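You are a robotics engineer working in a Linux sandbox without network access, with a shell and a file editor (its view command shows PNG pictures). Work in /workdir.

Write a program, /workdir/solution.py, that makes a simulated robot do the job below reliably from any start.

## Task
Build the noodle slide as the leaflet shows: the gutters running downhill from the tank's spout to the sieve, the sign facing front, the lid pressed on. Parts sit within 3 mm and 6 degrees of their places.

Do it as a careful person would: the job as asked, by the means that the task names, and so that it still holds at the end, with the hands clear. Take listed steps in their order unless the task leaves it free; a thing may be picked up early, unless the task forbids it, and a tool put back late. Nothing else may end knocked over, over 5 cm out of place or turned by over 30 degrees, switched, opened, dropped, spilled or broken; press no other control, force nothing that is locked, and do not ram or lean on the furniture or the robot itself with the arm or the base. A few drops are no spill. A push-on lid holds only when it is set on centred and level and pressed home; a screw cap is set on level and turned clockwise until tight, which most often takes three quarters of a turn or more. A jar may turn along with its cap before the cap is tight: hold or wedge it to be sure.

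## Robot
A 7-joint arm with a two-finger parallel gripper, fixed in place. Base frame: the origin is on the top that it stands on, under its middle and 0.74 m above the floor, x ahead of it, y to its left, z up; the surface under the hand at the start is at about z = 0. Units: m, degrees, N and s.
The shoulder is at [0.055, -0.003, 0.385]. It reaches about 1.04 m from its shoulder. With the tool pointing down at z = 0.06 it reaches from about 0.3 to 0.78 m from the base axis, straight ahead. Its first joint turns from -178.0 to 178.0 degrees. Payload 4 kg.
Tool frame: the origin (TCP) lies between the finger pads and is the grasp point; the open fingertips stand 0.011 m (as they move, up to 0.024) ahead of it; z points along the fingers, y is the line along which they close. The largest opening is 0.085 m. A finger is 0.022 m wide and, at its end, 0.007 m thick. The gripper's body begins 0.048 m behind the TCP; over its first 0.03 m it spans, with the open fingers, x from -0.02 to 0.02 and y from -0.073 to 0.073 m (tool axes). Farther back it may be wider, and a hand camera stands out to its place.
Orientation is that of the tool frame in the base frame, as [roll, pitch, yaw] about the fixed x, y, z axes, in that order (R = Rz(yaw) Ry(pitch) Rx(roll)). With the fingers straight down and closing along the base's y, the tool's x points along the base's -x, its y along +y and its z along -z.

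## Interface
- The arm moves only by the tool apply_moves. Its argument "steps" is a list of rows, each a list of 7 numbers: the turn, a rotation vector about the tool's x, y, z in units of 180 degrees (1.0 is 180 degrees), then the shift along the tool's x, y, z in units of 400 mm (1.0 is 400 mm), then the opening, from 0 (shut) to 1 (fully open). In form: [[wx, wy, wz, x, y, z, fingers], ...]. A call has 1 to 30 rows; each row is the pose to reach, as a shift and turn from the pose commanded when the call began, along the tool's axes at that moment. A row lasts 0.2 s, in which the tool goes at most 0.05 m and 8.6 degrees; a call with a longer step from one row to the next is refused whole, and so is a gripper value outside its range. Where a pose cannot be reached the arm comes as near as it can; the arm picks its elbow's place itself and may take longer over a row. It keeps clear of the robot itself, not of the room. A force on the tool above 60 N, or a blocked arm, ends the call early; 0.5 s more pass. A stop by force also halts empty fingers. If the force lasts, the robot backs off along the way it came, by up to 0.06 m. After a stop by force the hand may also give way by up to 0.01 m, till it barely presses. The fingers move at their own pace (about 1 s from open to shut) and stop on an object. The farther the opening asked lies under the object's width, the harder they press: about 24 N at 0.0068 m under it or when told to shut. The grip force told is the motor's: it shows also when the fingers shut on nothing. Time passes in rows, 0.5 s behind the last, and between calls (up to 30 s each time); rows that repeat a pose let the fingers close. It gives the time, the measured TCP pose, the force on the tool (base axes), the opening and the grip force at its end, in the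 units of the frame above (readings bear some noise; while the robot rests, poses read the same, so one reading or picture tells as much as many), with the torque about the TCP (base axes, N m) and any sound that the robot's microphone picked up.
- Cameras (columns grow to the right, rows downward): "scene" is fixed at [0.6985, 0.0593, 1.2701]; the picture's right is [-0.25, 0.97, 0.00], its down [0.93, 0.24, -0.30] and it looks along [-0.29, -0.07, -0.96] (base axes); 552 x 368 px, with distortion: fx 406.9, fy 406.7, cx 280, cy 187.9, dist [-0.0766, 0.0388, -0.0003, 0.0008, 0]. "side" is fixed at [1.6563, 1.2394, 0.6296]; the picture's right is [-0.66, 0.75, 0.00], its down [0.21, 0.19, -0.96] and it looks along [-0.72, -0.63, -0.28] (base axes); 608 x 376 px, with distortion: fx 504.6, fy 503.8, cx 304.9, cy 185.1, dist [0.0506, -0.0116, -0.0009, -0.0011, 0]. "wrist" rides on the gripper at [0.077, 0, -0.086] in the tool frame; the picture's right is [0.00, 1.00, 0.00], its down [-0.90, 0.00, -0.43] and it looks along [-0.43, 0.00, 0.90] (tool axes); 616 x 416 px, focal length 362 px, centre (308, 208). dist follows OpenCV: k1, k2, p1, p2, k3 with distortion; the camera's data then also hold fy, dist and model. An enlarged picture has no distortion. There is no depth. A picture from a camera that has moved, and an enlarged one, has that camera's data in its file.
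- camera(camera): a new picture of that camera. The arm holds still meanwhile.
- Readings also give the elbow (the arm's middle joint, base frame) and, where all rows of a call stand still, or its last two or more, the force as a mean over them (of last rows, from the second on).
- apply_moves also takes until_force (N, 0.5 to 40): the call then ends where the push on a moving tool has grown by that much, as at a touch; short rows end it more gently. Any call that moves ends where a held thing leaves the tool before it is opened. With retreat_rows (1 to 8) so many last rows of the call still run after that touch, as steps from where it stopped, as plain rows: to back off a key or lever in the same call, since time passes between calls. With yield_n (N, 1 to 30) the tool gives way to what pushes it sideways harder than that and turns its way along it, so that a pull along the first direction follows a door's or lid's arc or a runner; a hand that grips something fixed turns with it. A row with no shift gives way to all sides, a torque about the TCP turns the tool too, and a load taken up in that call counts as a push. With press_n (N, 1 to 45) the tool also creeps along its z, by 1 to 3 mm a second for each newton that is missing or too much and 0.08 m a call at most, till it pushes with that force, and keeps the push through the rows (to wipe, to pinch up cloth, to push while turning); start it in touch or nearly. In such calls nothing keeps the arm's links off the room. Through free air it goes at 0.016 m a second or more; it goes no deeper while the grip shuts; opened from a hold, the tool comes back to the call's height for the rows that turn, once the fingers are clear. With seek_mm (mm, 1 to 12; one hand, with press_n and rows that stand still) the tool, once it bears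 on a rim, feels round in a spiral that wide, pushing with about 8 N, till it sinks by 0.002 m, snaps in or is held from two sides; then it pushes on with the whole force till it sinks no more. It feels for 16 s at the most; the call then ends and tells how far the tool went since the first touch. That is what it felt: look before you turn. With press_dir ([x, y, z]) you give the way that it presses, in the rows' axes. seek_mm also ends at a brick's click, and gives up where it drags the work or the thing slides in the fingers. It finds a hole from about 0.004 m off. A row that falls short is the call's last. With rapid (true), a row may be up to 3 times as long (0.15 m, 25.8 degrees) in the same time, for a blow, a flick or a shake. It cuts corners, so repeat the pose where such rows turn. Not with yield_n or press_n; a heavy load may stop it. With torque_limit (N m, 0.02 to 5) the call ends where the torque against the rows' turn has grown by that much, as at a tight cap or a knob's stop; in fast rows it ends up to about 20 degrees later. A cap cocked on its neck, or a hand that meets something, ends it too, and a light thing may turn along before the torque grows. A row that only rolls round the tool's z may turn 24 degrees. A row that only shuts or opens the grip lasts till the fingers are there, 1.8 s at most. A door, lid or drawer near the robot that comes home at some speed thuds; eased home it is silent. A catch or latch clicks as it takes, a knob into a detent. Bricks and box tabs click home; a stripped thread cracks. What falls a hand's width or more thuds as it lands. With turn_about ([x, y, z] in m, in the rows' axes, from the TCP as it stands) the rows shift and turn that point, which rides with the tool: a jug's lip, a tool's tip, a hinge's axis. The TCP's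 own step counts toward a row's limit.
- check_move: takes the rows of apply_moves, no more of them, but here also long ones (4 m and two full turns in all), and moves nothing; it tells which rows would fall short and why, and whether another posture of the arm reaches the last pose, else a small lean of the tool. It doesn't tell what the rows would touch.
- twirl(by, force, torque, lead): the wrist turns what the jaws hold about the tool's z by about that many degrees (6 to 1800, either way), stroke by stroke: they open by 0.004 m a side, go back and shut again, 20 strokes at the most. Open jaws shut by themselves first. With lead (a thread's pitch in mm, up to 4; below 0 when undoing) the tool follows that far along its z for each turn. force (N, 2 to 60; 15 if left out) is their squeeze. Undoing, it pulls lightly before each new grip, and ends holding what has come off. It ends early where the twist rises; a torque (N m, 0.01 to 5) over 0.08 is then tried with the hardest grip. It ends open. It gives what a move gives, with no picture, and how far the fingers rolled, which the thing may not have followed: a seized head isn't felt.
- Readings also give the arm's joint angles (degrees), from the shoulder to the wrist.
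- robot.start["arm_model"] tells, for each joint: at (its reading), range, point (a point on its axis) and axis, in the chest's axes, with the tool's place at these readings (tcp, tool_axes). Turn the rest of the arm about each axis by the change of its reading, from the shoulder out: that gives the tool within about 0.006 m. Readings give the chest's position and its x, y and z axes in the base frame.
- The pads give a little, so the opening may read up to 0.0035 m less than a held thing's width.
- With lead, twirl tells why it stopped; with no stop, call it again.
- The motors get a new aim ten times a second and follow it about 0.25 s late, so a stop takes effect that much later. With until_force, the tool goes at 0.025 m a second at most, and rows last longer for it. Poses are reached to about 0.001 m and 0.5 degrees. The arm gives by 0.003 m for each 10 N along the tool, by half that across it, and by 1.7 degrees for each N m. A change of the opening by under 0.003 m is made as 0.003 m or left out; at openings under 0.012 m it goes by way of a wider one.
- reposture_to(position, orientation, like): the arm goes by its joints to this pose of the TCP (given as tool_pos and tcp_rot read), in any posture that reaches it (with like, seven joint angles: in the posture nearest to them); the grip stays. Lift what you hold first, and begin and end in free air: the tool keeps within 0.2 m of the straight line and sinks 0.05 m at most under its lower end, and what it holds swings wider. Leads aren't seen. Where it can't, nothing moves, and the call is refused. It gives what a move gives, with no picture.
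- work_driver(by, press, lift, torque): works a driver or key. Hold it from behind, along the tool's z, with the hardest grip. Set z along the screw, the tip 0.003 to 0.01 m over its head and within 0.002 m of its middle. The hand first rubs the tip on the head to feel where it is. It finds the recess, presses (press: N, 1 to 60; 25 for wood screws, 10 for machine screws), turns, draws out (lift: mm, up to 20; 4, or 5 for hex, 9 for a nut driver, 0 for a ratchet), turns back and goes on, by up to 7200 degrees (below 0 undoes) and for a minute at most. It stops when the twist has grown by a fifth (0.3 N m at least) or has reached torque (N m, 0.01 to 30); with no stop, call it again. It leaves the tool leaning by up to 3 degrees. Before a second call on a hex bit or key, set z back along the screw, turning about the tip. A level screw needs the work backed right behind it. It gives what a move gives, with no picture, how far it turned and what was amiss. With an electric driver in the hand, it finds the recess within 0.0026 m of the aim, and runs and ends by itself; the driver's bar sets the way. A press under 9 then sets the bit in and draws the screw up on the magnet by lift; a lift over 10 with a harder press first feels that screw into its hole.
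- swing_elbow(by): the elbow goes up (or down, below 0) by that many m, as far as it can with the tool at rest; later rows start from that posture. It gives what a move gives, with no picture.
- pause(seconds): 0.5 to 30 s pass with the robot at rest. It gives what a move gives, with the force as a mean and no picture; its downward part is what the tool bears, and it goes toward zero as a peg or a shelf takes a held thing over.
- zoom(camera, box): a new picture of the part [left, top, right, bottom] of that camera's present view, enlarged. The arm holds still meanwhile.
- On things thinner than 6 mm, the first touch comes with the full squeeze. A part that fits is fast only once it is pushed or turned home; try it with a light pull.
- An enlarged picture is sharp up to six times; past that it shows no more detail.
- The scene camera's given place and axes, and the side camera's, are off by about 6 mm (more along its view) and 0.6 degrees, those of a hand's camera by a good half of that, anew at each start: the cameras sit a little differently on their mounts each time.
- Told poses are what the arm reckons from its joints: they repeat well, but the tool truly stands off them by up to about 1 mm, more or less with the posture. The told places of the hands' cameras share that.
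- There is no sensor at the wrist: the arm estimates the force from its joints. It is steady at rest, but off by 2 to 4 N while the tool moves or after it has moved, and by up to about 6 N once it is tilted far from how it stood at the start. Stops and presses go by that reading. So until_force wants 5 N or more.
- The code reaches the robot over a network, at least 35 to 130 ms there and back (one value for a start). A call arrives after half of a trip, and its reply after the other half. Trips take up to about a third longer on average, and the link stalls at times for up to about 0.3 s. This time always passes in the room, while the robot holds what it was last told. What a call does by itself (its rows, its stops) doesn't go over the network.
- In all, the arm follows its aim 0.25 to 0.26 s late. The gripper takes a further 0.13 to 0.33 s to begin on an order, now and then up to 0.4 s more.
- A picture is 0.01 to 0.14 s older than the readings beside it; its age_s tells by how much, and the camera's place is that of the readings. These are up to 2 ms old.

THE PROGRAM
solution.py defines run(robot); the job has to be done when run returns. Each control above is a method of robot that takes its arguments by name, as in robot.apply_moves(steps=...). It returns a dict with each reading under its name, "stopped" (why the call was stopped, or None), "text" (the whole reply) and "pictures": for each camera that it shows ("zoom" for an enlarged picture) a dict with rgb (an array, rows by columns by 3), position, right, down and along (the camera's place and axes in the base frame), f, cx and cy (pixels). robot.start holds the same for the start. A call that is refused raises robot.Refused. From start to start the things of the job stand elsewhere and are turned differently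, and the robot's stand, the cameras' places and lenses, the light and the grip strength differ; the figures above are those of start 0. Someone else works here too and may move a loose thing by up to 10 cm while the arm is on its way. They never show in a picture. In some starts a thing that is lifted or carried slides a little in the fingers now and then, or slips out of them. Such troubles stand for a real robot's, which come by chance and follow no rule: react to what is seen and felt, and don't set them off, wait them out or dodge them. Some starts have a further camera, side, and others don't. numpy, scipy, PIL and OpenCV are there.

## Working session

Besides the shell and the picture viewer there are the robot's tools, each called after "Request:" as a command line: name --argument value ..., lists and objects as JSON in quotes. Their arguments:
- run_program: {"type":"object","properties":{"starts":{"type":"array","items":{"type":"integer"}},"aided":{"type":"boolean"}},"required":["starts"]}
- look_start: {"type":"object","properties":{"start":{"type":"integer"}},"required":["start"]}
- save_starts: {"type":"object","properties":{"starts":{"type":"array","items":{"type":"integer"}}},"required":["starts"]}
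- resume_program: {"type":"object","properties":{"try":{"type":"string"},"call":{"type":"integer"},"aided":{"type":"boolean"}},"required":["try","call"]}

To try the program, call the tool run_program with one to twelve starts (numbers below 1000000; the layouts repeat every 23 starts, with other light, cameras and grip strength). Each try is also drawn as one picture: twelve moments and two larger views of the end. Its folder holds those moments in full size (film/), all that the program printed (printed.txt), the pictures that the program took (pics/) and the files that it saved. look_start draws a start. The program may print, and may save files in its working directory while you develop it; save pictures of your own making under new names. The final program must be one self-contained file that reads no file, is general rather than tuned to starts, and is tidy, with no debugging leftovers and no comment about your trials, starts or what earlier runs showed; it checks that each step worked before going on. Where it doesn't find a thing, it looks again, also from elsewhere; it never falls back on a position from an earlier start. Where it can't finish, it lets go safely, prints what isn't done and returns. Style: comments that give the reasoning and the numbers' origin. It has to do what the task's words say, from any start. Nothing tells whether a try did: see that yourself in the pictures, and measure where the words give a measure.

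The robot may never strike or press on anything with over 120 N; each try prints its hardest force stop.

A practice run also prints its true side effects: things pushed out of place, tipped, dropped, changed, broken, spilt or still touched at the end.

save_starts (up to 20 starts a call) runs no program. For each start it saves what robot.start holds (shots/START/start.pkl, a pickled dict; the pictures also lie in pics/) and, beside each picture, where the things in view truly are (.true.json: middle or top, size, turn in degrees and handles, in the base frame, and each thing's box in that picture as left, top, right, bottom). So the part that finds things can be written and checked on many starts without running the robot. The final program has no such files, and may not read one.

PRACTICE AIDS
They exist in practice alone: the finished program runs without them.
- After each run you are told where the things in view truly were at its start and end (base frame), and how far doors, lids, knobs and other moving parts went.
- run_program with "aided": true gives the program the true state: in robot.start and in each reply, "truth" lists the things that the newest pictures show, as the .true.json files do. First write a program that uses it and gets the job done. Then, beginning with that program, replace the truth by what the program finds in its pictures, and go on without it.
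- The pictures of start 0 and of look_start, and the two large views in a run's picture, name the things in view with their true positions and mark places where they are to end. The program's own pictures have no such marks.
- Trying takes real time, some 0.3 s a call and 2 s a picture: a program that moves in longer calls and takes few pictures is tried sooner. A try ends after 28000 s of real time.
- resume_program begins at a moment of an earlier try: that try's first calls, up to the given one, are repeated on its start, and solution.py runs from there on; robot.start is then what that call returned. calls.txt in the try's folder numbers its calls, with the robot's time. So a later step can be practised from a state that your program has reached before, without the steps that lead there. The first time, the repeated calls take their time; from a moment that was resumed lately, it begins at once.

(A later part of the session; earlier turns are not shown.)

```bash
cd /workdir && ls && wc -l src/*.py && python dev/odd.py 023_start46 | head -120
```

```text
build.sh
dev
pics
runs
shots
solution.py
src
src_018
src_019
src_021
src_old
start0
view
    84 src/a_head.py
   273 src/b_shapes.py
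   231 src/c_space.py
   238 src/d_grips.py
    51 src/e_colours.py
   169 src/f_sight.py
   220 src/g_search.py
   120 src/h_arm.py
   239 src/i_bench.py
   490 src/j_job.py
  2115 total
== 023_start46
 1 #48 PUT NOTE FORCED DROP cup [ 0.32 -0.06 0.1 ]
 1 #53 PUT  cup q=0.13 [-0.5 -0.4 -0.0 | 0.6 0.1 0.6] T [10.4 18.3 23.4] yaw 0.0 tilt 4
 1 #53 PUT  cup q=0.21 [1.4 -10.5 -3.6 | -1.5 2.6 -1.3] T [12.9 8.5 19.8] yaw 0.0 tilt 4
 1 #53 PUT  cup q=0.23 [0.6 -0.8 -0.2 | -1.0 -0.4 -0.3] T [13.3 8.1 19.6] yaw 0.0 tilt 4
 1 #53 PUT !! TROUBLE in put it isn't in the fingers as it was
 1 #58 PUT  cup q=0.16 [0.4 -0.9 0.1 | -0.3 -0.1 -0.7] T [-6.3 20. 22.8] yaw 0.0 tilt 4
 1 #58 PUT  cup q=0.27 [-5.8 -19.2 -18.1 | -20.8 1.6 -10.7] T [-10.7 9.2 3.1] yaw 0.0 tilt 4
 1 #58 PUT  cup q=0.27 [0.1 -0.0 0.1 | -0.2 -0.2 -0.2] T [-10.6 9.3 3.1] yaw 0.0 tilt 4
 1 #58 PUT !! TROUBLE in put it isn't in the fingers as it was
 1 #61 PUT  cup q=0.16 [0.6 -0.2 0.0 | 0.2 -0.5 -0.7] T [-11.3 17.3 23.6] yaw 0.0 tilt 4
 1 #61 PUT  cup q=0.26 [1.6 -12.9 -18.6 | -2.8 -0.9 -0.8] T [-10.1 5.5 4.9] yaw 0.0 tilt 4
 1 #61 PUT  cup q=0.26 [0.5 -0.4 0.1 | -0.2 -0.4 -0.7] T [-9.8 5.2 5. ] yaw 0.0 tilt 4
 1 #61 PUT !! TROUBLE in put it isn't in the fingers as it was
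 1 #62 PUT  feel True left [0.7 0.3 63.9 | -0.0 0.1 -0.2]
 1 #64 PUT NOTE set down
 1 #64 PUT NOTE wander 2
 1 #86 PUT  6p q=0.68 [0.1 0.8 -5.1 | 0.6 0.1 5.6] T [-0. -0.4 -5.5] yaw 2.9 tilt 0
 1 #86 PUT  4p q=0.64 [-0.2 -0.1 0.0 | -0.0 0.0 2.0] T [ 0.1 -0.4 -0.4] yaw 3.1 tilt 0
 1 #86 PUT  3p q=0.64 [0.1 -0.3 -0.0 | -0.0 -0.0 5.0] T [ 0.2 -0.4 -0.3] yaw 7.0 tilt 0
 1 #86 PUT  3p q=0.64 [0.2 -0.1 -0.0 | -0.0 -0.0 -0.4] T [ 0.3 -0.4 -0.3] yaw 6.6 tilt 0
 1 #86 PUT  2p q=0.36 [-0.9 0.9 -0.0 | -0.0 -0.0 -4.3] T [223.5 37.7 -0.6] yaw -9.8 tilt 0
 1 #86 PUT  2p q=0.46 [3.0 -0.4 -1.8 | -0.7 -5.0 7.8] T [221.5 37.7 -2.6] yaw -1.9 tilt 0
 1 #86 PUT  1p q=0.38 [6.4 0.6 0.0 | 0.0 -0.0 4.2] T [-232.6 -40.6 -0.5] yaw -1.8 tilt 0
 1 #86 PUT  1p q=0.47 [10.3 4.3 5.6 | -4.1 -8.7 90.2] T [-227.6 -38.3 4.7] yaw -1.5 tilt 0
 1 #86 PUT  cup q=0.22 [1.4 -3.2 0.0 | -0.0 0.0 11.9] T [-10.8 13.9 24.4] yaw 0.0 tilt 0
 1 #86 PUT  cup q=0.33 [2.0 -6.5 1.4 | 4.1 -3.4 22.0] T [-9.9 5.5 25.6] yaw 0.0 tilt 0
 1 #86 PUT NOTE search cup 6 merit 1.06 agree 0.63 444 False [0.463 0.358 0.024] lean 0 T [-0.2 -0.4 0.1] yaw 0.0 tilt 0
 1 #94 PUT NOTE stock done 0 missing [] cpu 71
 2 #94 PUT NOTE dig 2p [0.198 0.497 0.055] -> 2p
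 2 #94 PUT NOTE detour rack [200.1 389.8 7.4 | 0.0 -0.0 90.0]
 2 #98 PICK  2p q=0.24 [-0.2 -2.2 0.0 | -1.4 3.4 4.3] T [224.7 36.6 -2.4] yaw 2.4 tilt 0
 2 #98 PICK !! TROUBLE in grasp it isn't where it was
 2 #100 PICK NOTE wander 2
 2 #123 PICK  6p q=0.67 [-1.0 0.4 0.1 | -0.1 -0.1 -1.8] T [-1.3 0.3 -5.4] yaw 1.1 tilt 0
 2 #123 PICK  5p q=0.72 [-0.3 0.6 -0.0 | 0.0 0.0 2.4] T [-0.6 0.1 -0.4] yaw 3.4 tilt 0
 2 #123 PICK  3p q=0.64 [-0.0 0.2 -0.0 | 0.0 0.0 -4.0] T [-0.3 0.3 -0.3] yaw -4.1 tilt 0
 2 #123 PICK  1p q=0.52 [-0.0 -1.5 -2.0 | -4.5 0.9 3.0] T [-227.1 -37.1 2.9] yaw 1.6 tilt 0
 2 #123 PICK  1p q=0.53 [-3.0 0.1 -4.1 | -0.3 2.2 2.3] T [-228.7 -36.9 -1.1] yaw 4.1 tilt 0
 2 #123 PICK NOTE search 2p 6 merit 0.48 agree 0.70 234 True [0.201 0.496 0.017] lean 178 T [224.7 36.7 -40.8] yaw -2.2 tilt 0
 2 #132 PICK  2p q=0.74 [-0.7 0.2 0.1 | 0.0 -1.8 3.5] T [225.8 36.9 -40.7] yaw 1.3 tilt 0
 2 #132 PICK NOTE stock done 0 missing [] cpu 89
 3 #132 PICK NOTE dig 1p [-0.027 0.459 0.037] -> 1p
 3 #132 PICK NOTE detour rack [200.1 389.8 7.4 | 0.0 -0.0 90.0]
 3 #136 PICK  1p q=0.40 [-0.8 0.5 1.7 | 0.8 5.6 -5.9] T [-225.8 -36.8 0.8] yaw -1.7 tilt 0
 3 #136 PICK !! TROUBLE in grasp it isn't where it was
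 3 #138 PICK NOTE wander 2
 3 #162 PICK  6p q=0.69 [1.0 -0.4 0.1 | 0.0 -0.0 5.7] T [-0.2 -0.2 -5.3] yaw 6.9 tilt 0
 3 #162 PICK  4p q=0.62 [-0.0 -0.1 -0.0 | -0.0 0.0 7.5] T [-0.1 0.1 -0.3] yaw 8.5 tilt 0
 3 #162 PICK  4p q=0.63 [0.1 -0.1 -0.0 | -0.0 0.0 -0.7] T [-0. 0. -0.3] yaw 7.7 tilt 0
 3 #162 PICK  3p q=0.63 [0.2 -0.7 -0.0 | -0.0 0.0 8.4] T [-0.1 -0.4 -0.3] yaw 4.3 tilt 0
 3 #162 PICK  3p q=0.63 [0.0 -0.0 -0.0 | -0.0 0.0 1.1] T [-0. -0.4 -0.3] yaw 5.4 tilt 0
 3 #162 PICK  2p q=0.64 [1.3 -0.8 0.6 | 1.9 4.3 4.9] T [222.7 37.8 -39.9] yaw 6.1 tilt 0
 3 #162 PICK  2p q=0.63 [0.1 -0.1 0.2 | 0.1 0.1 0.2] T [222.7 37.8 -39.7] yaw 6.3 tilt 0
 3 #162 PICK NOTE search 1p 6 merit 0.57 agree 0.62 227 True [-0.02 0.459 0.075] lean 12 T [-221.7 -37. 37.5] yaw -9.0 tilt 0
 3 #171 PICK  1p q=0.69 [-9.8 -0.9 1.4 | -1.9 9.8 7.6] T [-225. -37.2 39.6] yaw -1.7 tilt 0
 3 #171 PICK NOTE stock done 0 missing [] cpu 108
 4 #171 PICK NOTE dig 2p [0.199 0.497 0.018] -> 2p
 4 #171 PICK NOTE detour rack [200.1 389.8 7.4 | 0.0 -0.0 90.0]
 4 #176 PICK  2p q=0.80 [-1.3 0.9 -0.8 | -1.9 -4.4 -4.4] T [225.8 36.9 -40.7] yaw 2.0 tilt 0
 4 #179 PICK  2p q=0.76 [0.1 -0.5 -0.3 | 0.4 0.2 -1.1] T [225.7 36.9 -41. ] yaw 0.9 tilt 0
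 4 #182 PICK  2p q=0.55 [0.2 -0.2 0.3 | -0.0 0.1 -0.3] T [225.9 36.1 -10.7] yaw 0.6 tilt 0
 4 #182 PICK  2p q=0.54 [-0.0 0.1 0.0 | -0.1 -0.0 -0.0] T [226. 36.1 -10.6] yaw 0.5 tilt 0
 4 #182 PICK  2p q=0.54 [-0.0 0.0 -0.0 | 0.0 -0.0 -0.0] T [226. 36.1 -10.6] yaw 0.5 tilt 0
 4 #186 PUT  2p q=0.51 [0.0 0.3 0.1 | -0.3 -0.1 -0.1] T [223.5 -69.6 49.8] yaw -28.0 tilt 0
 4 #186 PUT  2p q=0.50 [0.0 0.0 0.0 | -0.2 0.0 -0.0] T [223.5 -69.7 49.8] yaw -28.0 tilt 0
 4 #186 PUT  2p q=0.51 [-0.0 -0.0 -0.0 | -0.1 -0.0 -0.0] T [223.5 -69.9 49.8] yaw -28.1 tilt 0
 4 #188 PUT  2p q=0.54 [0.0 0.0 0.0 | 0.1 0.0 -0.0] T [224.3 -68.7 27. ] yaw -28.0 tilt 0
 4 #188 PUT  2p q=0.53 [0.0 0.0 0.0 | 0.0 -0.0 -0.0] T [224.3 -68.7 27. ] yaw -28.0 tilt 0
 4 #188 PUT  2p q=0.53 [-0.0 -0.0 -0.0 | 0.1 -0.0 0.0] T [224.3 -68.6 27. ] yaw -28.0 tilt 0
 4 #190 PUT  feel False left [-0.1 0.2 0.2 | 0.1 0.3 -0.1]
 4 #191 PUT  2p q=0.54 [-0.1 0.0 -0.0 | -0.1 0.1 -0.0] T [223.6 -68.7 -5.6] yaw -28.1 tilt 0
 4 #191 PUT  2p q=0.54 [-0.0 -0.0 -0.0 | -0.0 0.0 0.0] T [223.5 -68.8 -5.6] yaw -28.1 tilt 0
 4 #191 PUT  2p q=0.55 [-0.0 -0.0 -0.0 | -0.0 0.0 0.0] T [223.5 -68.8 -5.6] yaw -28.1 tilt 0
 4 #194 PUT  2p q=0.30 [-0.8 -1.0 -0.2 | -0.2 0.7 0.5] T [223.9 -70. 5.9] yaw -27.5 tilt 0
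 4 #194 PUT !! TROUBLE in put it isn't in its place
 4 #219 PUT  6p q=0.65 [-0.3 0.5 0.2 | -0.0 -0.0 3.8] T [-0.5 0.4 -5.1] yaw 10.7 tilt 0
 4 #219 PUT  6p q=0.68 [0.7 -1.0 4.4 | -0.2 -0.5 81.7] T [ 0.1 0.4 -0.6] yaw 2.4 tilt 0
 4 #219 PUT  sieve q=0.14 [0.2 -0.3 0.0 | 0.0 -0.0 -2.9] T [-16.6 50.2 0.3] yaw 0.0 tilt 0
 4 #219 PUT  sieve q=0.15 [1.9 -3.6 -7.0 | -4.8 -4.6 2.3] T [-16.1 48.1 -6.8] yaw 0.0 tilt 0
 4 #219 PUT  2p q=0.33 [-0.1 1.8 -0.0 | -0.0 0.0 4.1] T [223.8 -68.1 5.9] yaw -23.4 tilt 0
 4 #219 PUT  2p q=0.50 [0.3 -2.8 -21.1 | -1.1 0.9 71.4] T [223.1 -69.2 -15.3] yaw -42.0 tilt 0
 4 #219 PUT  1p q=0.65 [4.4 -0.4 -0.8 | -0.0 -4.6 -2.5] T [-221.6 69.5 31.6] yaw 25.0 tilt 0
 4 #219 PUT  1p q=0.66 [0.0 0.1 -0.1 | 0.1 -0.0 0.3] T [-221.5 69.6 31.5] yaw 25.2 tilt 0
 4 #219 PUT NOTE search sieve 6 merit 2.00 agree 0.72 970 False [0.324 0.389 0.018] lean 0 T [-0.6 -0.3 0. ] yaw 0.0 tilt 0
 4 #228 PUT NOTE stock done 0 missing [] cpu 149
 5 #228 PUT NOTE dig 1p [-0.022 0.459 0.077] -> 1p
 5 #228 PUT NOTE detour rack [199.8 269.6 7.0 | 0.0 0.3 90.0]
 5 #232 PICK  1p q=0.71 [-6.1 -0.4 0.4 | -0.3 6.1 4.8] T [-223.6 69.3 32.2] yaw 29.9 tilt 0
 6 #232 PICK NOTE dig 1p [-0.024 0.458 0.077] -> 1p
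 6 #232 PICK NOTE detour rack [199.8 269.6 7.0 | 0.0 0.3 90.0]
 6 #235 PICK  1p q=0.71 [-0.1 -0.4 -0.1 | -0.3 0.0 0.5] T [-223.7 69. 32.1] yaw 30.3 tilt 0
 6 #239 PICK  1p q=0.68 [-0.5 -0.7 0.3 | -0.9 0.4 -1.5] T [-223.9 68.9 32.4] yaw 28.8 tilt 0
 6 #242 PICK  1p q=0.60 [0.2 0.6 0.2 | 0.2 0.2 0.1] T [-223.4 68.9 62.5] yaw 28.9 tilt 0
 6 #242 PICK  1p q=0.61 [0.0 0.2 0.0 | 0.1 -0.0 -0.0] T [-223.4 69. 62.5] yaw 28.9 tilt 0
 6 #242 PICK  1p q=0.62 [-0.0 0.1 -0.0 | 0.1 0.0 -0.0] T [-223.4 69.1 62.5] yaw 28.9 tilt 0
 6 #248 PUT  1p q=0.61 [0.5 -0.3 -0.2 | -0.5 -0.5 -1.2] T [ 0.2 -118.7 42.4] yaw -0.9 tilt 0
 6 #248 PUT  1p q=0.62 [0.2 -0.1 -0.0 | -0.1 -0.2 -0.1] T [ 0.3 -118.7 42.4] yaw -1.0 tilt 0
 6 #248 PUT  1p q=0.62 [0.1 -0.1 0.0 | -0.0 -0.1 -0.0] T [ 0.4 -118.8 42.4] yaw -1.1 tilt 0
 6 #249 PUT  feel True left [0.7 0.1 19.3 | -0.5 -0.5 -1.0]
 6 #249 PUT !! TROUBLE in go the hand or its load touched something
 6 #254 PUT  1p q=0.63 [-0.1 -0.0 0.0 | -0.1 0.1 0.2] T [ 0.2 -118.7 42.4] yaw 0.7 tilt 0
 6 #254 PUT  1p q=0.63 [-0.0 0.0 -0.0 | 0.0 0.0 0.1] T [ 0.2 -118.7 42.4] yaw 0.7 tilt 0
 6 #254 PUT  1p q=0.63 [0.0 -0.0 -0.0 | -0.0 -0.0 -0.0] T [ 0.2 -118.7 42.4] yaw 0.7 tilt 0
 6 #255 PUT  feel True left [0.1 0.2 19.1 | -0.0 0.5 0.1]
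 6 #255 PUT !! TROUBLE in go the hand or its load touched something
 6 #259 PUT  1p q=0.62 [0.1 -0.2 0.1 | -0.3 -0.3 -0.2] T [ -0.4 -118.6 42.2] yaw -0.0 tilt 0
 6 #259 PUT  1p q=0.62 [0.1 -0.1 -0.0 | -0.0 -0.1 -0.0] T [ -0.4 -118.6 42.1] yaw -0.0 tilt 0
 6 #259 PUT  1p q=0.62 [0.0 -0.0 -0.0 | -0.0 -0.0 -0.0] T [ -0.4 -118.7 42.1] yaw -0.0 tilt 0
 6 #260 PUT  feel True left [-0.0 -0.1 19.2 | -0.3 -0.2 -0.3]
 6 #260 PUT !! TROUBLE in go the hand or its load touched something
 6 #261 PUT  feel True left [0.2 -0.1 96.0 | 0.0 0.2 -0.1]
 6 #263 PUT NOTE set down
 6 #286 PUT  4p q=0.62 [-0.7 -0.1 -0.0 | -0.0 0.0 -5.2] T [-0.1 0.3 -0.3] yaw -3.1 tilt 0
 6 #286 PUT  2p q=0.49 [-0.8 -0.3 -0.0 | 0.0 -0.0 -6.3] T [ -1.4 119.6 -22.3] yaw -21.3 tilt 0
 6 #286 PUT  2p q=0.68 [1.7 3.9 -17.9 | 2.3 0.9 106.8] T [ -0.1 120. -40.1] yaw -4.4 tilt 0
 6 #286 PUT  1p q=0.66 [1.7 2.0 -0.8 | 2.6 -1.9 0.4] T [ 0.3 -118.6 38.4] yaw 0.2 tilt 0
 6 #286 PUT NOTE stock done 0 missing [] cpu 194
 7 #286 PUT NOTE dig 1p [0.2 0.27 0.083] -> 1p
 7 #286 PUT NOTE detour rack [199.8 270.1 6.6 | 0.1 0.2 90.0]Traceback (most recent call last):
  File "/workdir/dev/odd.py", line 23, in <module>
    if odd: print(f' {k} #{n}',phase,re.sub(r' +',' ',l).replace('refine ','').replace('TRUE-err','T').replace('-ring pole','p')[:150])
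            ~~~~~^^^^^^^^^^^^^^^^^^^^^^^^^^^^^^^^^^^^^^^^^^^^^^^^^^^^^^^^^^^^^^^^^^^^^^^^^^^^^^^^^^^^^^^^^^^^^^^^^^^^^^^^^^^^^^^^^^^^^^
BrokenPipeError: [Errno 32] Broken pipe
```

```bash
cd /workdir && cat src/j_job.py
```

```text
# -------------------------------------------------------------------- the job

# Spreads, as for `fit`. Along the tool's axes, a load sits as it was taken, or has slid between the pads.
HELD, SLID = (0.7, 1, 0.5, 0.7, 0.7, 2), (6, 1.5, 6, 2, 6, 6)
SLIDES = np.array([turn("y", pitch) @ at_mm(x, 0, z)  # all the ways in which it can move between them
                   for pitch in range(-102, 103, 6) for x in range(-24, 25, 6) for z in range(-18, 43, 6)])
LEANING, SEATED, SWAYING = (10, 10, 1.5, 2, 2, 10), (1, 1, 1, 0.5, 0.5, 2), (2, 2, 0.3, 0.3, 0.3, 2)
BOARD_PLAY = (2, 2, 0.5, 0.1, 0.1, 0.5)
AWKWARD = 6  # from this cost of a direct move on, a new grip on the way may be better
CRAMPED = 20  # and from this cost on, it may be better to set something else aside
TRIES = 8  # troubles that one step may have
# Where a part is offered to its seat, try after try: x and y in mm, and the turn in degrees.
# The tapers catch 2 mm, and a square peg has to be within some 3 degrees of its hole.
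OFFSETS = [(0, 0, 0), (0, 0, 0), (0, 0, 5), (0, 0, -5), (2.2, 0, 0), (-2.2, 0, 0), (0, 2.2, 0), (0, -2.2, 0),
           (0, 0, 10), (0, 0, -10)]


class Step:
    """One part's place: in the frame of the part that carries it, and how deep it goes in (mm)."""

    def __init__(self, shape, where, base, frame, depth):
        self.shape, self.where, self.base, self.frame, self.depth = shape, where, base, frame, depth
        self.part, self.troubles, self.moves, self.straightened = None, [], 0, 0
        self.seen = False  # whether the last look over the table showed it in place

    def finish(self, part, carrier):
        self.part, self.seen = part, True
        part.carrier, part.frame, part.fallen = carrier, self.frame, False

    def undo(self):
        self.part.frame, self.part.carrier, self.part = self.part.pose, None, None


def on_top(pole):
    return shift(z=pole.height - TENON * MM)


def leaflet_steps():
    cups = [Step(CUP, "in its ring", None, at_mm(*ring, BOARD_TOP), 6) for ring in CUP_RINGS]
    tub = Step(TUB, "in its ring", None, at_mm(*TUB_RING, BOARD_TOP), 6)
    sieve = Step(SIEVE, "in the tub", tub, at_mm(z=14), 22)
    poles = {rings: Step(POLES[rings], "in its hole", None, at_mm(*hole, BOARD_TOP - TENON), TENON)
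             for rings, hole in POLE_HOLES.items()}

    def on_pole(shape, rings, downhill):
        frame = on_top(POLES[rings]) @ turn("z", downhill)
        return Step(shape, f"on the {rings}-ring pole", poles[rings], frame, TENON)

    gutters = [on_pole(GUTTER, rings, downhill) for rings, downhill in enumerate((180, 180, -90, 0, 0), 1)]
    tank = on_pole(TANK, 6, 0)
    sign = Step(SIGN, "in its hole", None, at_mm(*SIGN_HOLE, BOARD_TOP - TENON), TENON)
    lid = Step(LID, "pressed on the tank", tank, at_mm(z=73), 7)
    return [*cups, tub, sieve, *poles.values(), *gutters, tank, sign, lid]


class Job(Bench):
    def __init__(self, robot):
        super().__init__(robot)
        self.steps = leaflet_steps()
        self.held, self.grip = None, None
        self.shunned = []  # tool poses at which taking or putting down went wrong

    def built_poles(self):
        return [step.part for step in self.steps if step.part and step.shape.turns == 4]

    def seat(self, step):
        carrier = step.base.part if step.base else self.board
        return carrier and Seat(carrier, step.frame, step.depth)

    # ---- choosing

    def free_spots(self, thing):
        """The four best places on the table: roomy, well within reach and away from the edges."""
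        def worth(spot):
            room = others.ball_gaps(np.array([[*spot, 0.02]]), np.array([0.13])).min()
            return room + 0.15 * min(np.abs(self.area - spot).min(), 0.22)

        others, spots = Obstacles(self.without(thing, self.table)), []
        grid = itertools.product(*(np.arange(low + 0.1, high - 0.1, 0.02) for low, high in self.area.T))
        in_reach = [spot for spot in grid if 0.32 < np.linalg.norm(spot - SHOULDER[:2]) < 0.6]
        for spot in sorted(in_reach, key=worth, reverse=True):
            if len(spots) < 4 and all(np.linalg.norm(np.subtract(spot, other)) > 0.13 for other in spots):
                spots.append(spot)
        return spots

    def spare_seats(self, thing, on_poles=False):
        """Free places where a part can be put down, to be taken anew; upright ones cost least."""
        shape, holes = thing.shape, []
        if shape is SIGN:  # its peg turns freely in a pole's hole, and its collar covers that
            holes = [(RACK_SIGN_HOLE, 0), (RACK_SIGN_HOLE, 90), *itertools.product(RACK_HOLES, range(0, 180, 30))]
        elif shape.turns == 4:
            holes = [(hole, 0) for hole in RACK_HOLES]
        seats = [Seat(self.rack, at_mm(*hole, RACK_TOP - TENON) @ turn("z", yaw), TENON, 3)
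                 for hole, yaw in holes if self.rack]
        if on_poles and shape in (GUTTER, TANK):
            seats += [Seat(pole, on_top(pole.shape) @ turn("z", yaw), TENON, 4)
                      for pole in self.built_poles() for yaw in range(0, 360, 90)]
        # Let go with a lean well short of their tipping angle, the squat parts right themselves.
        leans = {GUTTER: (-20, 20), CUP: [25], LID: (20, 40), SIEVE: (20, 40), TUB: (20, 40), TANK: []}
        sides = resting(shape, [way for way in lying_ways(shape) if lean(way) < 120])
        for spot, yaw in itertools.product(self.free_spots(thing), range(0, 360, 30)):
            place = shift(*spot) @ turn("z", yaw)
            seats += [Seat(self.table, place @ shift(*-apply(way, shape.centre)[:2]) @ way, cost=5) for way in sides]
            if shape in leans:
                seats.append(upright := Seat(self.table, place, cost=3))
                seats += [Seat(self.table, place @ way, cost=4, rest=upright)
                          for way in resting(shape, [turn("x", angle) for angle in leans[shape]])]
        others = {carrier: Obstacles([other for other in self.without(thing) if other is not carrier])
                  for carrier in {seat.carrier for seat in seats}}
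        return [seat for seat in seats if all(others[seat.carrier].part_gaps(shape, each.pose).min() > 4 * MM
                                              for each in {seat, seat.rest})]

    def way(self, thing, goals, detour, movable=()):
        """The plan for a part, with or without new grips on the way."""
        upright = not (detour or movable or thing.fallen or lean(thing.pose) > 10)
        return plan(thing.shape, grips(thing.shape, upright), thing.pose, goals,
                    self.spare_seats(thing, True) if detour else [], Obstacles(self.without(thing), movable),
                    self.shunned)

    def dig_out(self, thing, movable, goal=None):
        """The first move towards bringing a part to the goal, or else to any spare seat: that part's own,
        or that of the topmost movable thing in its way. A thing that has been tried leaves `movable`."""
        movable.remove(thing)
        while way := self.way(thing, [goal] if goal else self.spare_seats(thing), bool(goal), movable):
            _, grip, seat, variant = way
            blockers = [other for other in self.things if other.carrier is thing]
            for frame, other in itertools.product((thing.pose, seat.pose @ variant), self.without(thing)):
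                alone = Obstacles([other])
                if room(frame @ grip.pose, grip, alone)[0] < TOUCH or overhead(thing.shape, frame, alone)[0]:
                    blockers.append(other)
            if not blockers:
                return thing, grip, seat
            top = max(blockers, key=lambda other: other.middle[2])
            if top not in movable:
                break
            if move := self.dig_out(top, movable):
                return move
        return None

    def choose(self, step, goal):
        """A part, its grip and the seat to take it to: the goal or, failing that, a spare seat."""
        done = [earlier.part for earlier in self.steps[:self.steps.index(step)]]
        # What has fallen comes first: it may be in the way, and the slide grows over it.
        for fallen in (True, False):
            group = [thing for thing in self.loose(None if fallen else step.shape) if thing.fallen == fallen]
            move = None
            for detour, enough in ((False, AWKWARD), (True, CRAMPED)):
                options = [(*way, thing) for thing in group
                           if thing.shape is step.shape and (way := self.way(thing, [goal], detour))]
                if options:
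                    cost, grip, seat, _, thing = min(options, key=lambda option: option[0])
                    move = thing, grip, seat
                    if cost < enough:
                        return move
            for thing in group:
                # Earlier steps are undone only to get at a fallen part, and the pressed lid never is.
                movable = [other for other in self.parts() if (fallen or other not in done)
                           and not (other.shape is LID and other.carrier)]
                if dug := self.dig_out(thing, movable, None if fallen else goal):
                    return dug
            if move:
                return move
        raise Trouble("there is no way to take hold of it" if self.loose(step.shape) else "it isn't to be found")

    # ---- taking

    def look_again(self, thing, guesses, least):
        """Fits a loose part to a new picture; tells how far it was off, or forgets it if it isn't there."""
        before, steady = thing.pose, not thing.fallen and lean(thing.pose) < 10
        if self.refine(thing, [self.look()], RESTING if steady else LEANING, guesses) < least:
            self.forget(thing)
            raise Trouble("it isn't where it was")
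        thing.pose = nearest_alike(thing.shape, thing.pose, before)
        return apart(before, thing.pose)

    def grasp(self, thing, grip):
        """Shuts the fingers on the part; tells whether it did, or whether the grip has to be chosen anew."""
        arm, self.grip = self.arm, grip
        arm.set_fingers(grip.opening)
        arm.travel(thing.pose @ grip.pose @ shift(z=-HOVER), self.things, self.area)
        distance, angle = self.look_again(thing, lookalikes(thing), LIKELY if thing.close_up else SURE)
        if distance > 6 * MM or angle > 12:
            return False
        tool = thing.pose @ grip.pose
        arm.go(tool @ shift(z=-HOVER))
        if arm.feel(tool, 8, 0.005):
            raise Trouble("the hand touched something on its way in")
        if self.look_again(thing, [thing.pose], LIKELY)[0] > 4 * MM:
            self.back_off()
            return False
        arm.set_fingers(0)
        if not max(grip.width - 5, 1) < arm.gap < grip.width + 4:
            raise Trouble("the fingers didn't close on it")
        # The pads draw the part in to their middle.
        load = inverse(arm.tool) @ thing.pose
        self.held, arm.load = thing, Thing(thing.shape, shift(y=-(load @ grip.pose)[1, 3]) @ load)
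        return True

    def lift(self):
        """Lifts the part, a standing one along its axis; tells whether it is held well enough to be carried."""
        way = self.held.pose[:3, 2] if lean(self.held.pose) < 15 else UP
        if self.arm.feel(shift(*0.03 * way) @ self.arm.aim, 25, 0.005):
            self.release()
            raise Trouble("it is stuck")
        self.check_load()
        if self.slid(9):  # too far to be carried
            self.set_down()
            return False
        return True

    def slid(self, limit):
        """Whether the load has moved by over `limit` mm between the pads, or by twice as many degrees."""
        distance, angle = apart(self.arm.load.pose @ self.grip.pose, np.eye(4))
        return distance > limit * MM or angle > 2 * limit

    def check_load(self):
        """Measures how the part sits in the fingers; returns the picture."""
        view, arm, thing = self.look(), self.arm, self.held
        thing.pose = before = arm.tool @ arm.load.pose
        quality = self.refine(thing, [view], HELD, axes=arm.tool[:3, :3])
        # It may have slid up or down, or swung about the line between the pads; by how much, its colours hint.
        pads = arm.tool @ at_mm(z=fingertip(min(arm.gap, 85)) - 7)
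        for enough, drops, pitches in ((0.8, (-6, 0, 5, 10, 16), (0, -6, 6)), (GOOD, range(-14, 45, 7), (0, -15, 15))):
            if quality < enough:
                guesses = [raised(pads @ turn("y", pitch) @ inverse(pads) @ before, -drop * MM)
                           for drop in drops for pitch in pitches]
                if enough == GOOD:
                    slid = pads @ SLIDES @ inverse(pads) @ before
                    picture = view, *unexplained(thing.shape, view, self.without(thing))
                    guesses += list(slid[np.argsort(-colour_scores(thing.shape, slid, [picture]))[:12]])
                quality = self.refine(thing, [view], HELD, guesses, SLID, arm.tool[:3, :3])
        if quality < FAIR:
            raise Trouble("it isn't in the fingers as it was")
        thing.pose = nearest_alike(thing.shape, thing.pose, before)
        arm.load.pose = inverse(arm.tool) @ thing.pose
        return view

    # ---- putting

    def check_carrier(self, carrier, view):
        """Fits what carries a seat to the picture that shows the load, so that the camera's errors cancel."""
        if carrier is self.rack:
            self.refine(carrier, [view], SEATED)
        elif carrier is not self.table:
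            self.board.pose = self.board_home
            fit([self.board, *self.built_poles()], [view], self.things, BOARD_PLAY, (4, 2.5, 1.5, 1))
            share, count = agreement(self.board, [view], self.things)
            if share < 0.2 and count > 100:
                raise Trouble("the board has moved")
            if carrier.shape is TANK:  # it may sway a little on its tall pole
                carrier.frame = next(step.frame for step in self.steps if step.part is carrier)
                if self.refine(carrier, [view], SWAYING) < LIKELY:
                    raise Trouble("the tank isn't in its place")

    def grip_to_let_go(self):
        width = self.grip.width
        return Grip(inverse(self.arm.load.pose), width, min(round(width) + 8, self.grip.opening))

    def back_off(self):
        self.arm.go(self.arm.aim @ shift(z=-HOVER), 0.012)

    def release(self):
        arm, opening = self.arm, self.grip_to_let_go().opening
        arm.load = self.held = None
        arm.set_fingers(opening)
        self.back_off()

    def set_down(self):
        """Lowers the load onto whatever is below it, and lets go."""
        self.arm.feel(raised(self.arm.aim, -self.arm.tool[2, 3]), 8, 0.004)
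        self.held.pose = self.arm.tool @ self.arm.load.pose
        self.release()

    def line_up(self, seat, offset, height):
        """Brings the load `height` over its seat, by looking and correcting; returns its place there."""
        arm, thing = self.arm, self.held
        for _ in range(4):
            self.check_carrier(seat.carrier, self.check_load())
            place = seat.pose @ offset
            tool, others = place @ inverse(arm.load.pose), Obstacles(self.without(thing))
            if np.isinf(reach(tool[None], seat)[0] + crowding(tool, self.grip_to_let_go(), others)):
                raise Trouble("the hand can't put it there as it holds it")
            distance, angle = apart(raised(place, height), thing.pose)
            if angle > 25:  # there may be no room to turn it back here
                raise Trouble("it has swung round in the fingers")
            arm.go(raised(tool, height))
            if distance < 2 * MM and angle < 1:
                break
        return place

    def push_home(self, seat, place):
        """Lowers the load till it bears on something; tells whether it got as far as `place`."""
        def short():
            return (arm.tool @ arm.load.pose - place)[2, 3] / MM

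        arm, pegged = self.arm, seat.depth == TENON
        tool, arm.snapped = place @ inverse(arm.load.pose), False
        # A peg's taper needs a push to draw it in. On top of a pole that push could twist the part
        # out of the fingers, so there it waits till the taper is known to be in the hole.
        on_pole = seat.carrier.shape.turns == 4
        arm.feel(raised(tool, -0.012), 14 if pegged and not on_pole else 8, 0.002)
        if on_pole and 2.5 < short() < TENON - 1:
            arm.feel(raised(tool, -0.012), 14, 0.002)
        if not seat.depth:
            return True
        if self.held.shape is LID:  # its plug rests in the mouth 3 mm high; push fits take up to 30 N
            for force in (35, 40):
                if short() < 5.5 and not arm.snapped:
                    arm.feel(raised(tool, -0.025), force, 0.002)
            return arm.snapped
        if short() < -2.5:  # it has slid up between the pads, so the hand's height tells nothing
            self.check_load()
        return short() < (4 if pegged else 2.5)

    def put(self, seats):
        """Puts the load into the best of these seats for the way it sits in the hand."""
        arm, thing, self.grip = self.arm, self.held, self.grip_to_let_go()
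        others = Obstacles(self.without(thing))
        way = plan(thing.shape, [self.grip], None, seats, [], others, self.shunned)
        if not way:
            raise Trouble("the hand can't put it there as it holds it")
        seat, variant = way[2:]
        tool, foot = seat.pose @ variant @ inverse(arm.load.pose), apply(seat.pose @ variant, 0.03 * UP)
        self.shunned[-1:] = [tool]
        # It is lined up just over the seat, or higher if something there comes between it and the camera.
        above = min((seat.depth + np.arange(6, 110, 20)) * MM,
                    key=lambda height: hidden(foot + height * UP, raised(tool, height), others))
        # It stops short by more than the part is likely to have slid on the way.
        arm.travel(raised(tool, max(above, (seat.depth + 28) * MM)), self.without(thing), self.area)
        for x, y, yaw in OFFSETS:
            place = self.line_up(seat, at_mm(x, y) @ turn("z", yaw) @ variant, above)
            if self.push_home(seat, place):
                break
            arm.go(raised(arm.aim, max(above + 0.005 - (arm.aim @ arm.load.pose - place)[2, 3], 0.01)), 0.008)
            if self.slid(12):
                raise Trouble("it has twisted in the fingers")
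        else:
            raise Trouble("it doesn't go in")
        self.release()
        thing.pose, thing.fallen, thing.close_up = seat.rest.pose, False, False
        if seat.carrier is not self.table:
            view = self.look()
            self.check_carrier(seat.carrier, view)
            thing.pose = seat.pose
            if self.refine(thing, [view], SEATED) < LIKELY or not is_at(thing, seat.pose):
                raise Trouble("it isn't in its place")
            thing.pose = seat.pose

    # ---- the whole job

    def do(self, step):
        """Makes one move towards getting this step done."""
        step.moves += 1
        if step.moves % 10 == 0:
            raise Trouble("it doesn't stay in the fingers or where it is")
        goal = self.seat(step)
        thing, grip, seat = self.choose(step, goal)
        for other in self.steps:
            if other.part is thing:
                other.undo()
        self.shunned.append(thing.pose @ grip.pose)  # it stays in the list if trouble comes
        if self.grasp(thing, grip) and self.lift():
            self.put([seat])
            if seat is goal:
                step.finish(thing, goal.carrier)
        self.shunned.pop()

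    def empty_hand(self):
        """Puts down what the hand may still hold, at a free place if it can, and backs off."""
        arm = self.arm
        arm.call("pause", seconds=3)  # what is falling comes to rest
        for _ in range(2):
            if self.held and arm.gap >= 1:
                self.shunned.append(arm.tool)
                with contextlib.suppress(Trouble):
                    self.put(self.spare_seats(self.held))
                    self.shunned.pop()
        if self.held and arm.gap >= 1:
            self.set_down()
        elif self.held:
            self.forget(self.held)
            arm.load = self.held = None
        elif self.grip and arm.tool[2, 3] < 0.4:
            arm.set_fingers(self.grip.opening)
            self.back_off()

    def straighten(self, step):
        """A pole that has been pushed can stay wedged at a lean: the part on it serves as a handle."""
        arm, thing, seat = self.arm, step.part, self.seat(step)
        step.straightened += 1
        way = plan(thing.shape, grips(thing.shape, True), thing.pose, [seat], [],
                   Obstacles(self.without(seat.carrier)), self.shunned)
        if way and self.grasp(thing, way[1]):
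            tool = seat.pose @ inverse(arm.load.pose)
            arm.feel(raised(tool, 0.002), 20, 0.002)
            arm.feel(raised(tool, -0.012), 14, 0.002)
            self.release()

    def recheck(self, step, views):
        """Looks whether a built part is still in its seat. It counts as built till it is seen elsewhere."""
        part, seat = step.part, self.seat(step).pose
        quality = self.refine(part, views, SWAYING)
        if quality < SURE or not is_at(part, seat):
            part.pose, foot = seat, step.base.part.pose if step.base else seat
            leans = [foot @ turn("x", x) @ turn("y", y) @ inverse(foot) @ seat
                     for x, y in itertools.product((-4, -2, 0, 2, 4), repeat=2)]
            views = views + self.close_views(part)
            quality = self.refine(part, views, SWAYING, leans, LEANING)
        if quality < SURE and (other := self.search(part.shape, views, self.without(part), anyhow=True)):
            if not is_at(other, seat):
                views = views + self.close_views(other)
            quality = self.refine(part, views, SWAYING, lookalikes(other), ANYHOW)
        step.seen = quality > LIKELY and is_at(part, seat)
        if step.seen or quality < SURE:
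            part.frame = step.frame
        elif part.carrier.shape.turns == 4 and is_at(part, seat, 35, 12) and step.straightened < 2:
            self.straighten(step)
            raise Trouble(f"the {step.shape.name} {step.where} sat askew")
        else:
            step.undo()
            part.fallen = part.close_up = True

    def take_stock(self):
        """Looks over the whole table, finds what is new or has moved, and notes which steps are done."""
        views = self.sweep()
        if self.board_home is not None:
            self.board.pose = self.board_home
        for step in self.steps:
            step.seen, step.part = False, step.part if step.part in self.things else None
            if step.part:
                step.part.frame = step.frame
        self.survey(views, [Thing(step.shape, seat.pose) for step in self.steps if (seat := self.seat(step))])
        # From the top down, as a part in its place vouches for what carries it; the lid goes by the tank.
        for step in [*self.steps[-2::-1], self.steps[-1]]:
            if step.part in self.things and self.seat(step) and not step.seen:
                self.recheck(step, views)
            if step.seen and step.base:
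                step.base.seen = True
        for step in self.steps:
            seat = self.seat(step)
            fast = seat and (step.shape is not LID or self.arm.snapped)  # a loose lid looks much the same
            for part in self.loose(step.shape):
                if fast and not step.part and is_at(part, seat.pose):
                    step.finish(part, seat.carrier)
        if all(step.part for step in self.steps) and not all(step.seen for step in self.steps):
            raise Trouble("it isn't to be seen in its place")

    def build(self):
        """Works through the steps; after any trouble, and at the end, it takes stock."""
        checked = False
        while True:
            step = next((step for step in self.steps if not step.part), None)
            troubles = (step or self.steps[-1]).troubles
            if checked and not step or len(troubles) >= TRIES:
                return
            try:
                if checked:
                    self.do(step)
                    checked = not all(step.part for step in self.steps)
                else:
                    self.empty_hand()
                    for _ in range(3):  # each time from elsewhere
                        self.take_stock()
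                        if not self.missing():
                            break
                    checked = True
            except Trouble as trouble:
                troubles.append(str(trouble))
                checked = False


def is_at(thing, frame, mm=3, degrees=5):
    """Whether a part sits in this place, within the job's 3 mm and a little within its 6 degrees."""
    step = inverse(frame) @ nearest_alike(thing.shape, thing.pose, frame)
    # A pole's turn hardly shows, and its square peg settles that anyway.
    angle = lean(step) if thing.shape.turns == 4 else apart(step, np.eye(4))[1]
    return np.linalg.norm(apply(step, thing.shape.centre) - thing.shape.centre) < mm * MM and angle < degrees


def run(robot):
    job = Job(robot)
    job.build()
    undone = [step for step in job.steps if not (step.part and step.seen)]
    if undone:
        with contextlib.suppress(Trouble):
            job.empty_hand()
    for step in undone:
        print(f"Not done: the {step.shape.name} {step.where}.", *step.troubles[-1:])
```

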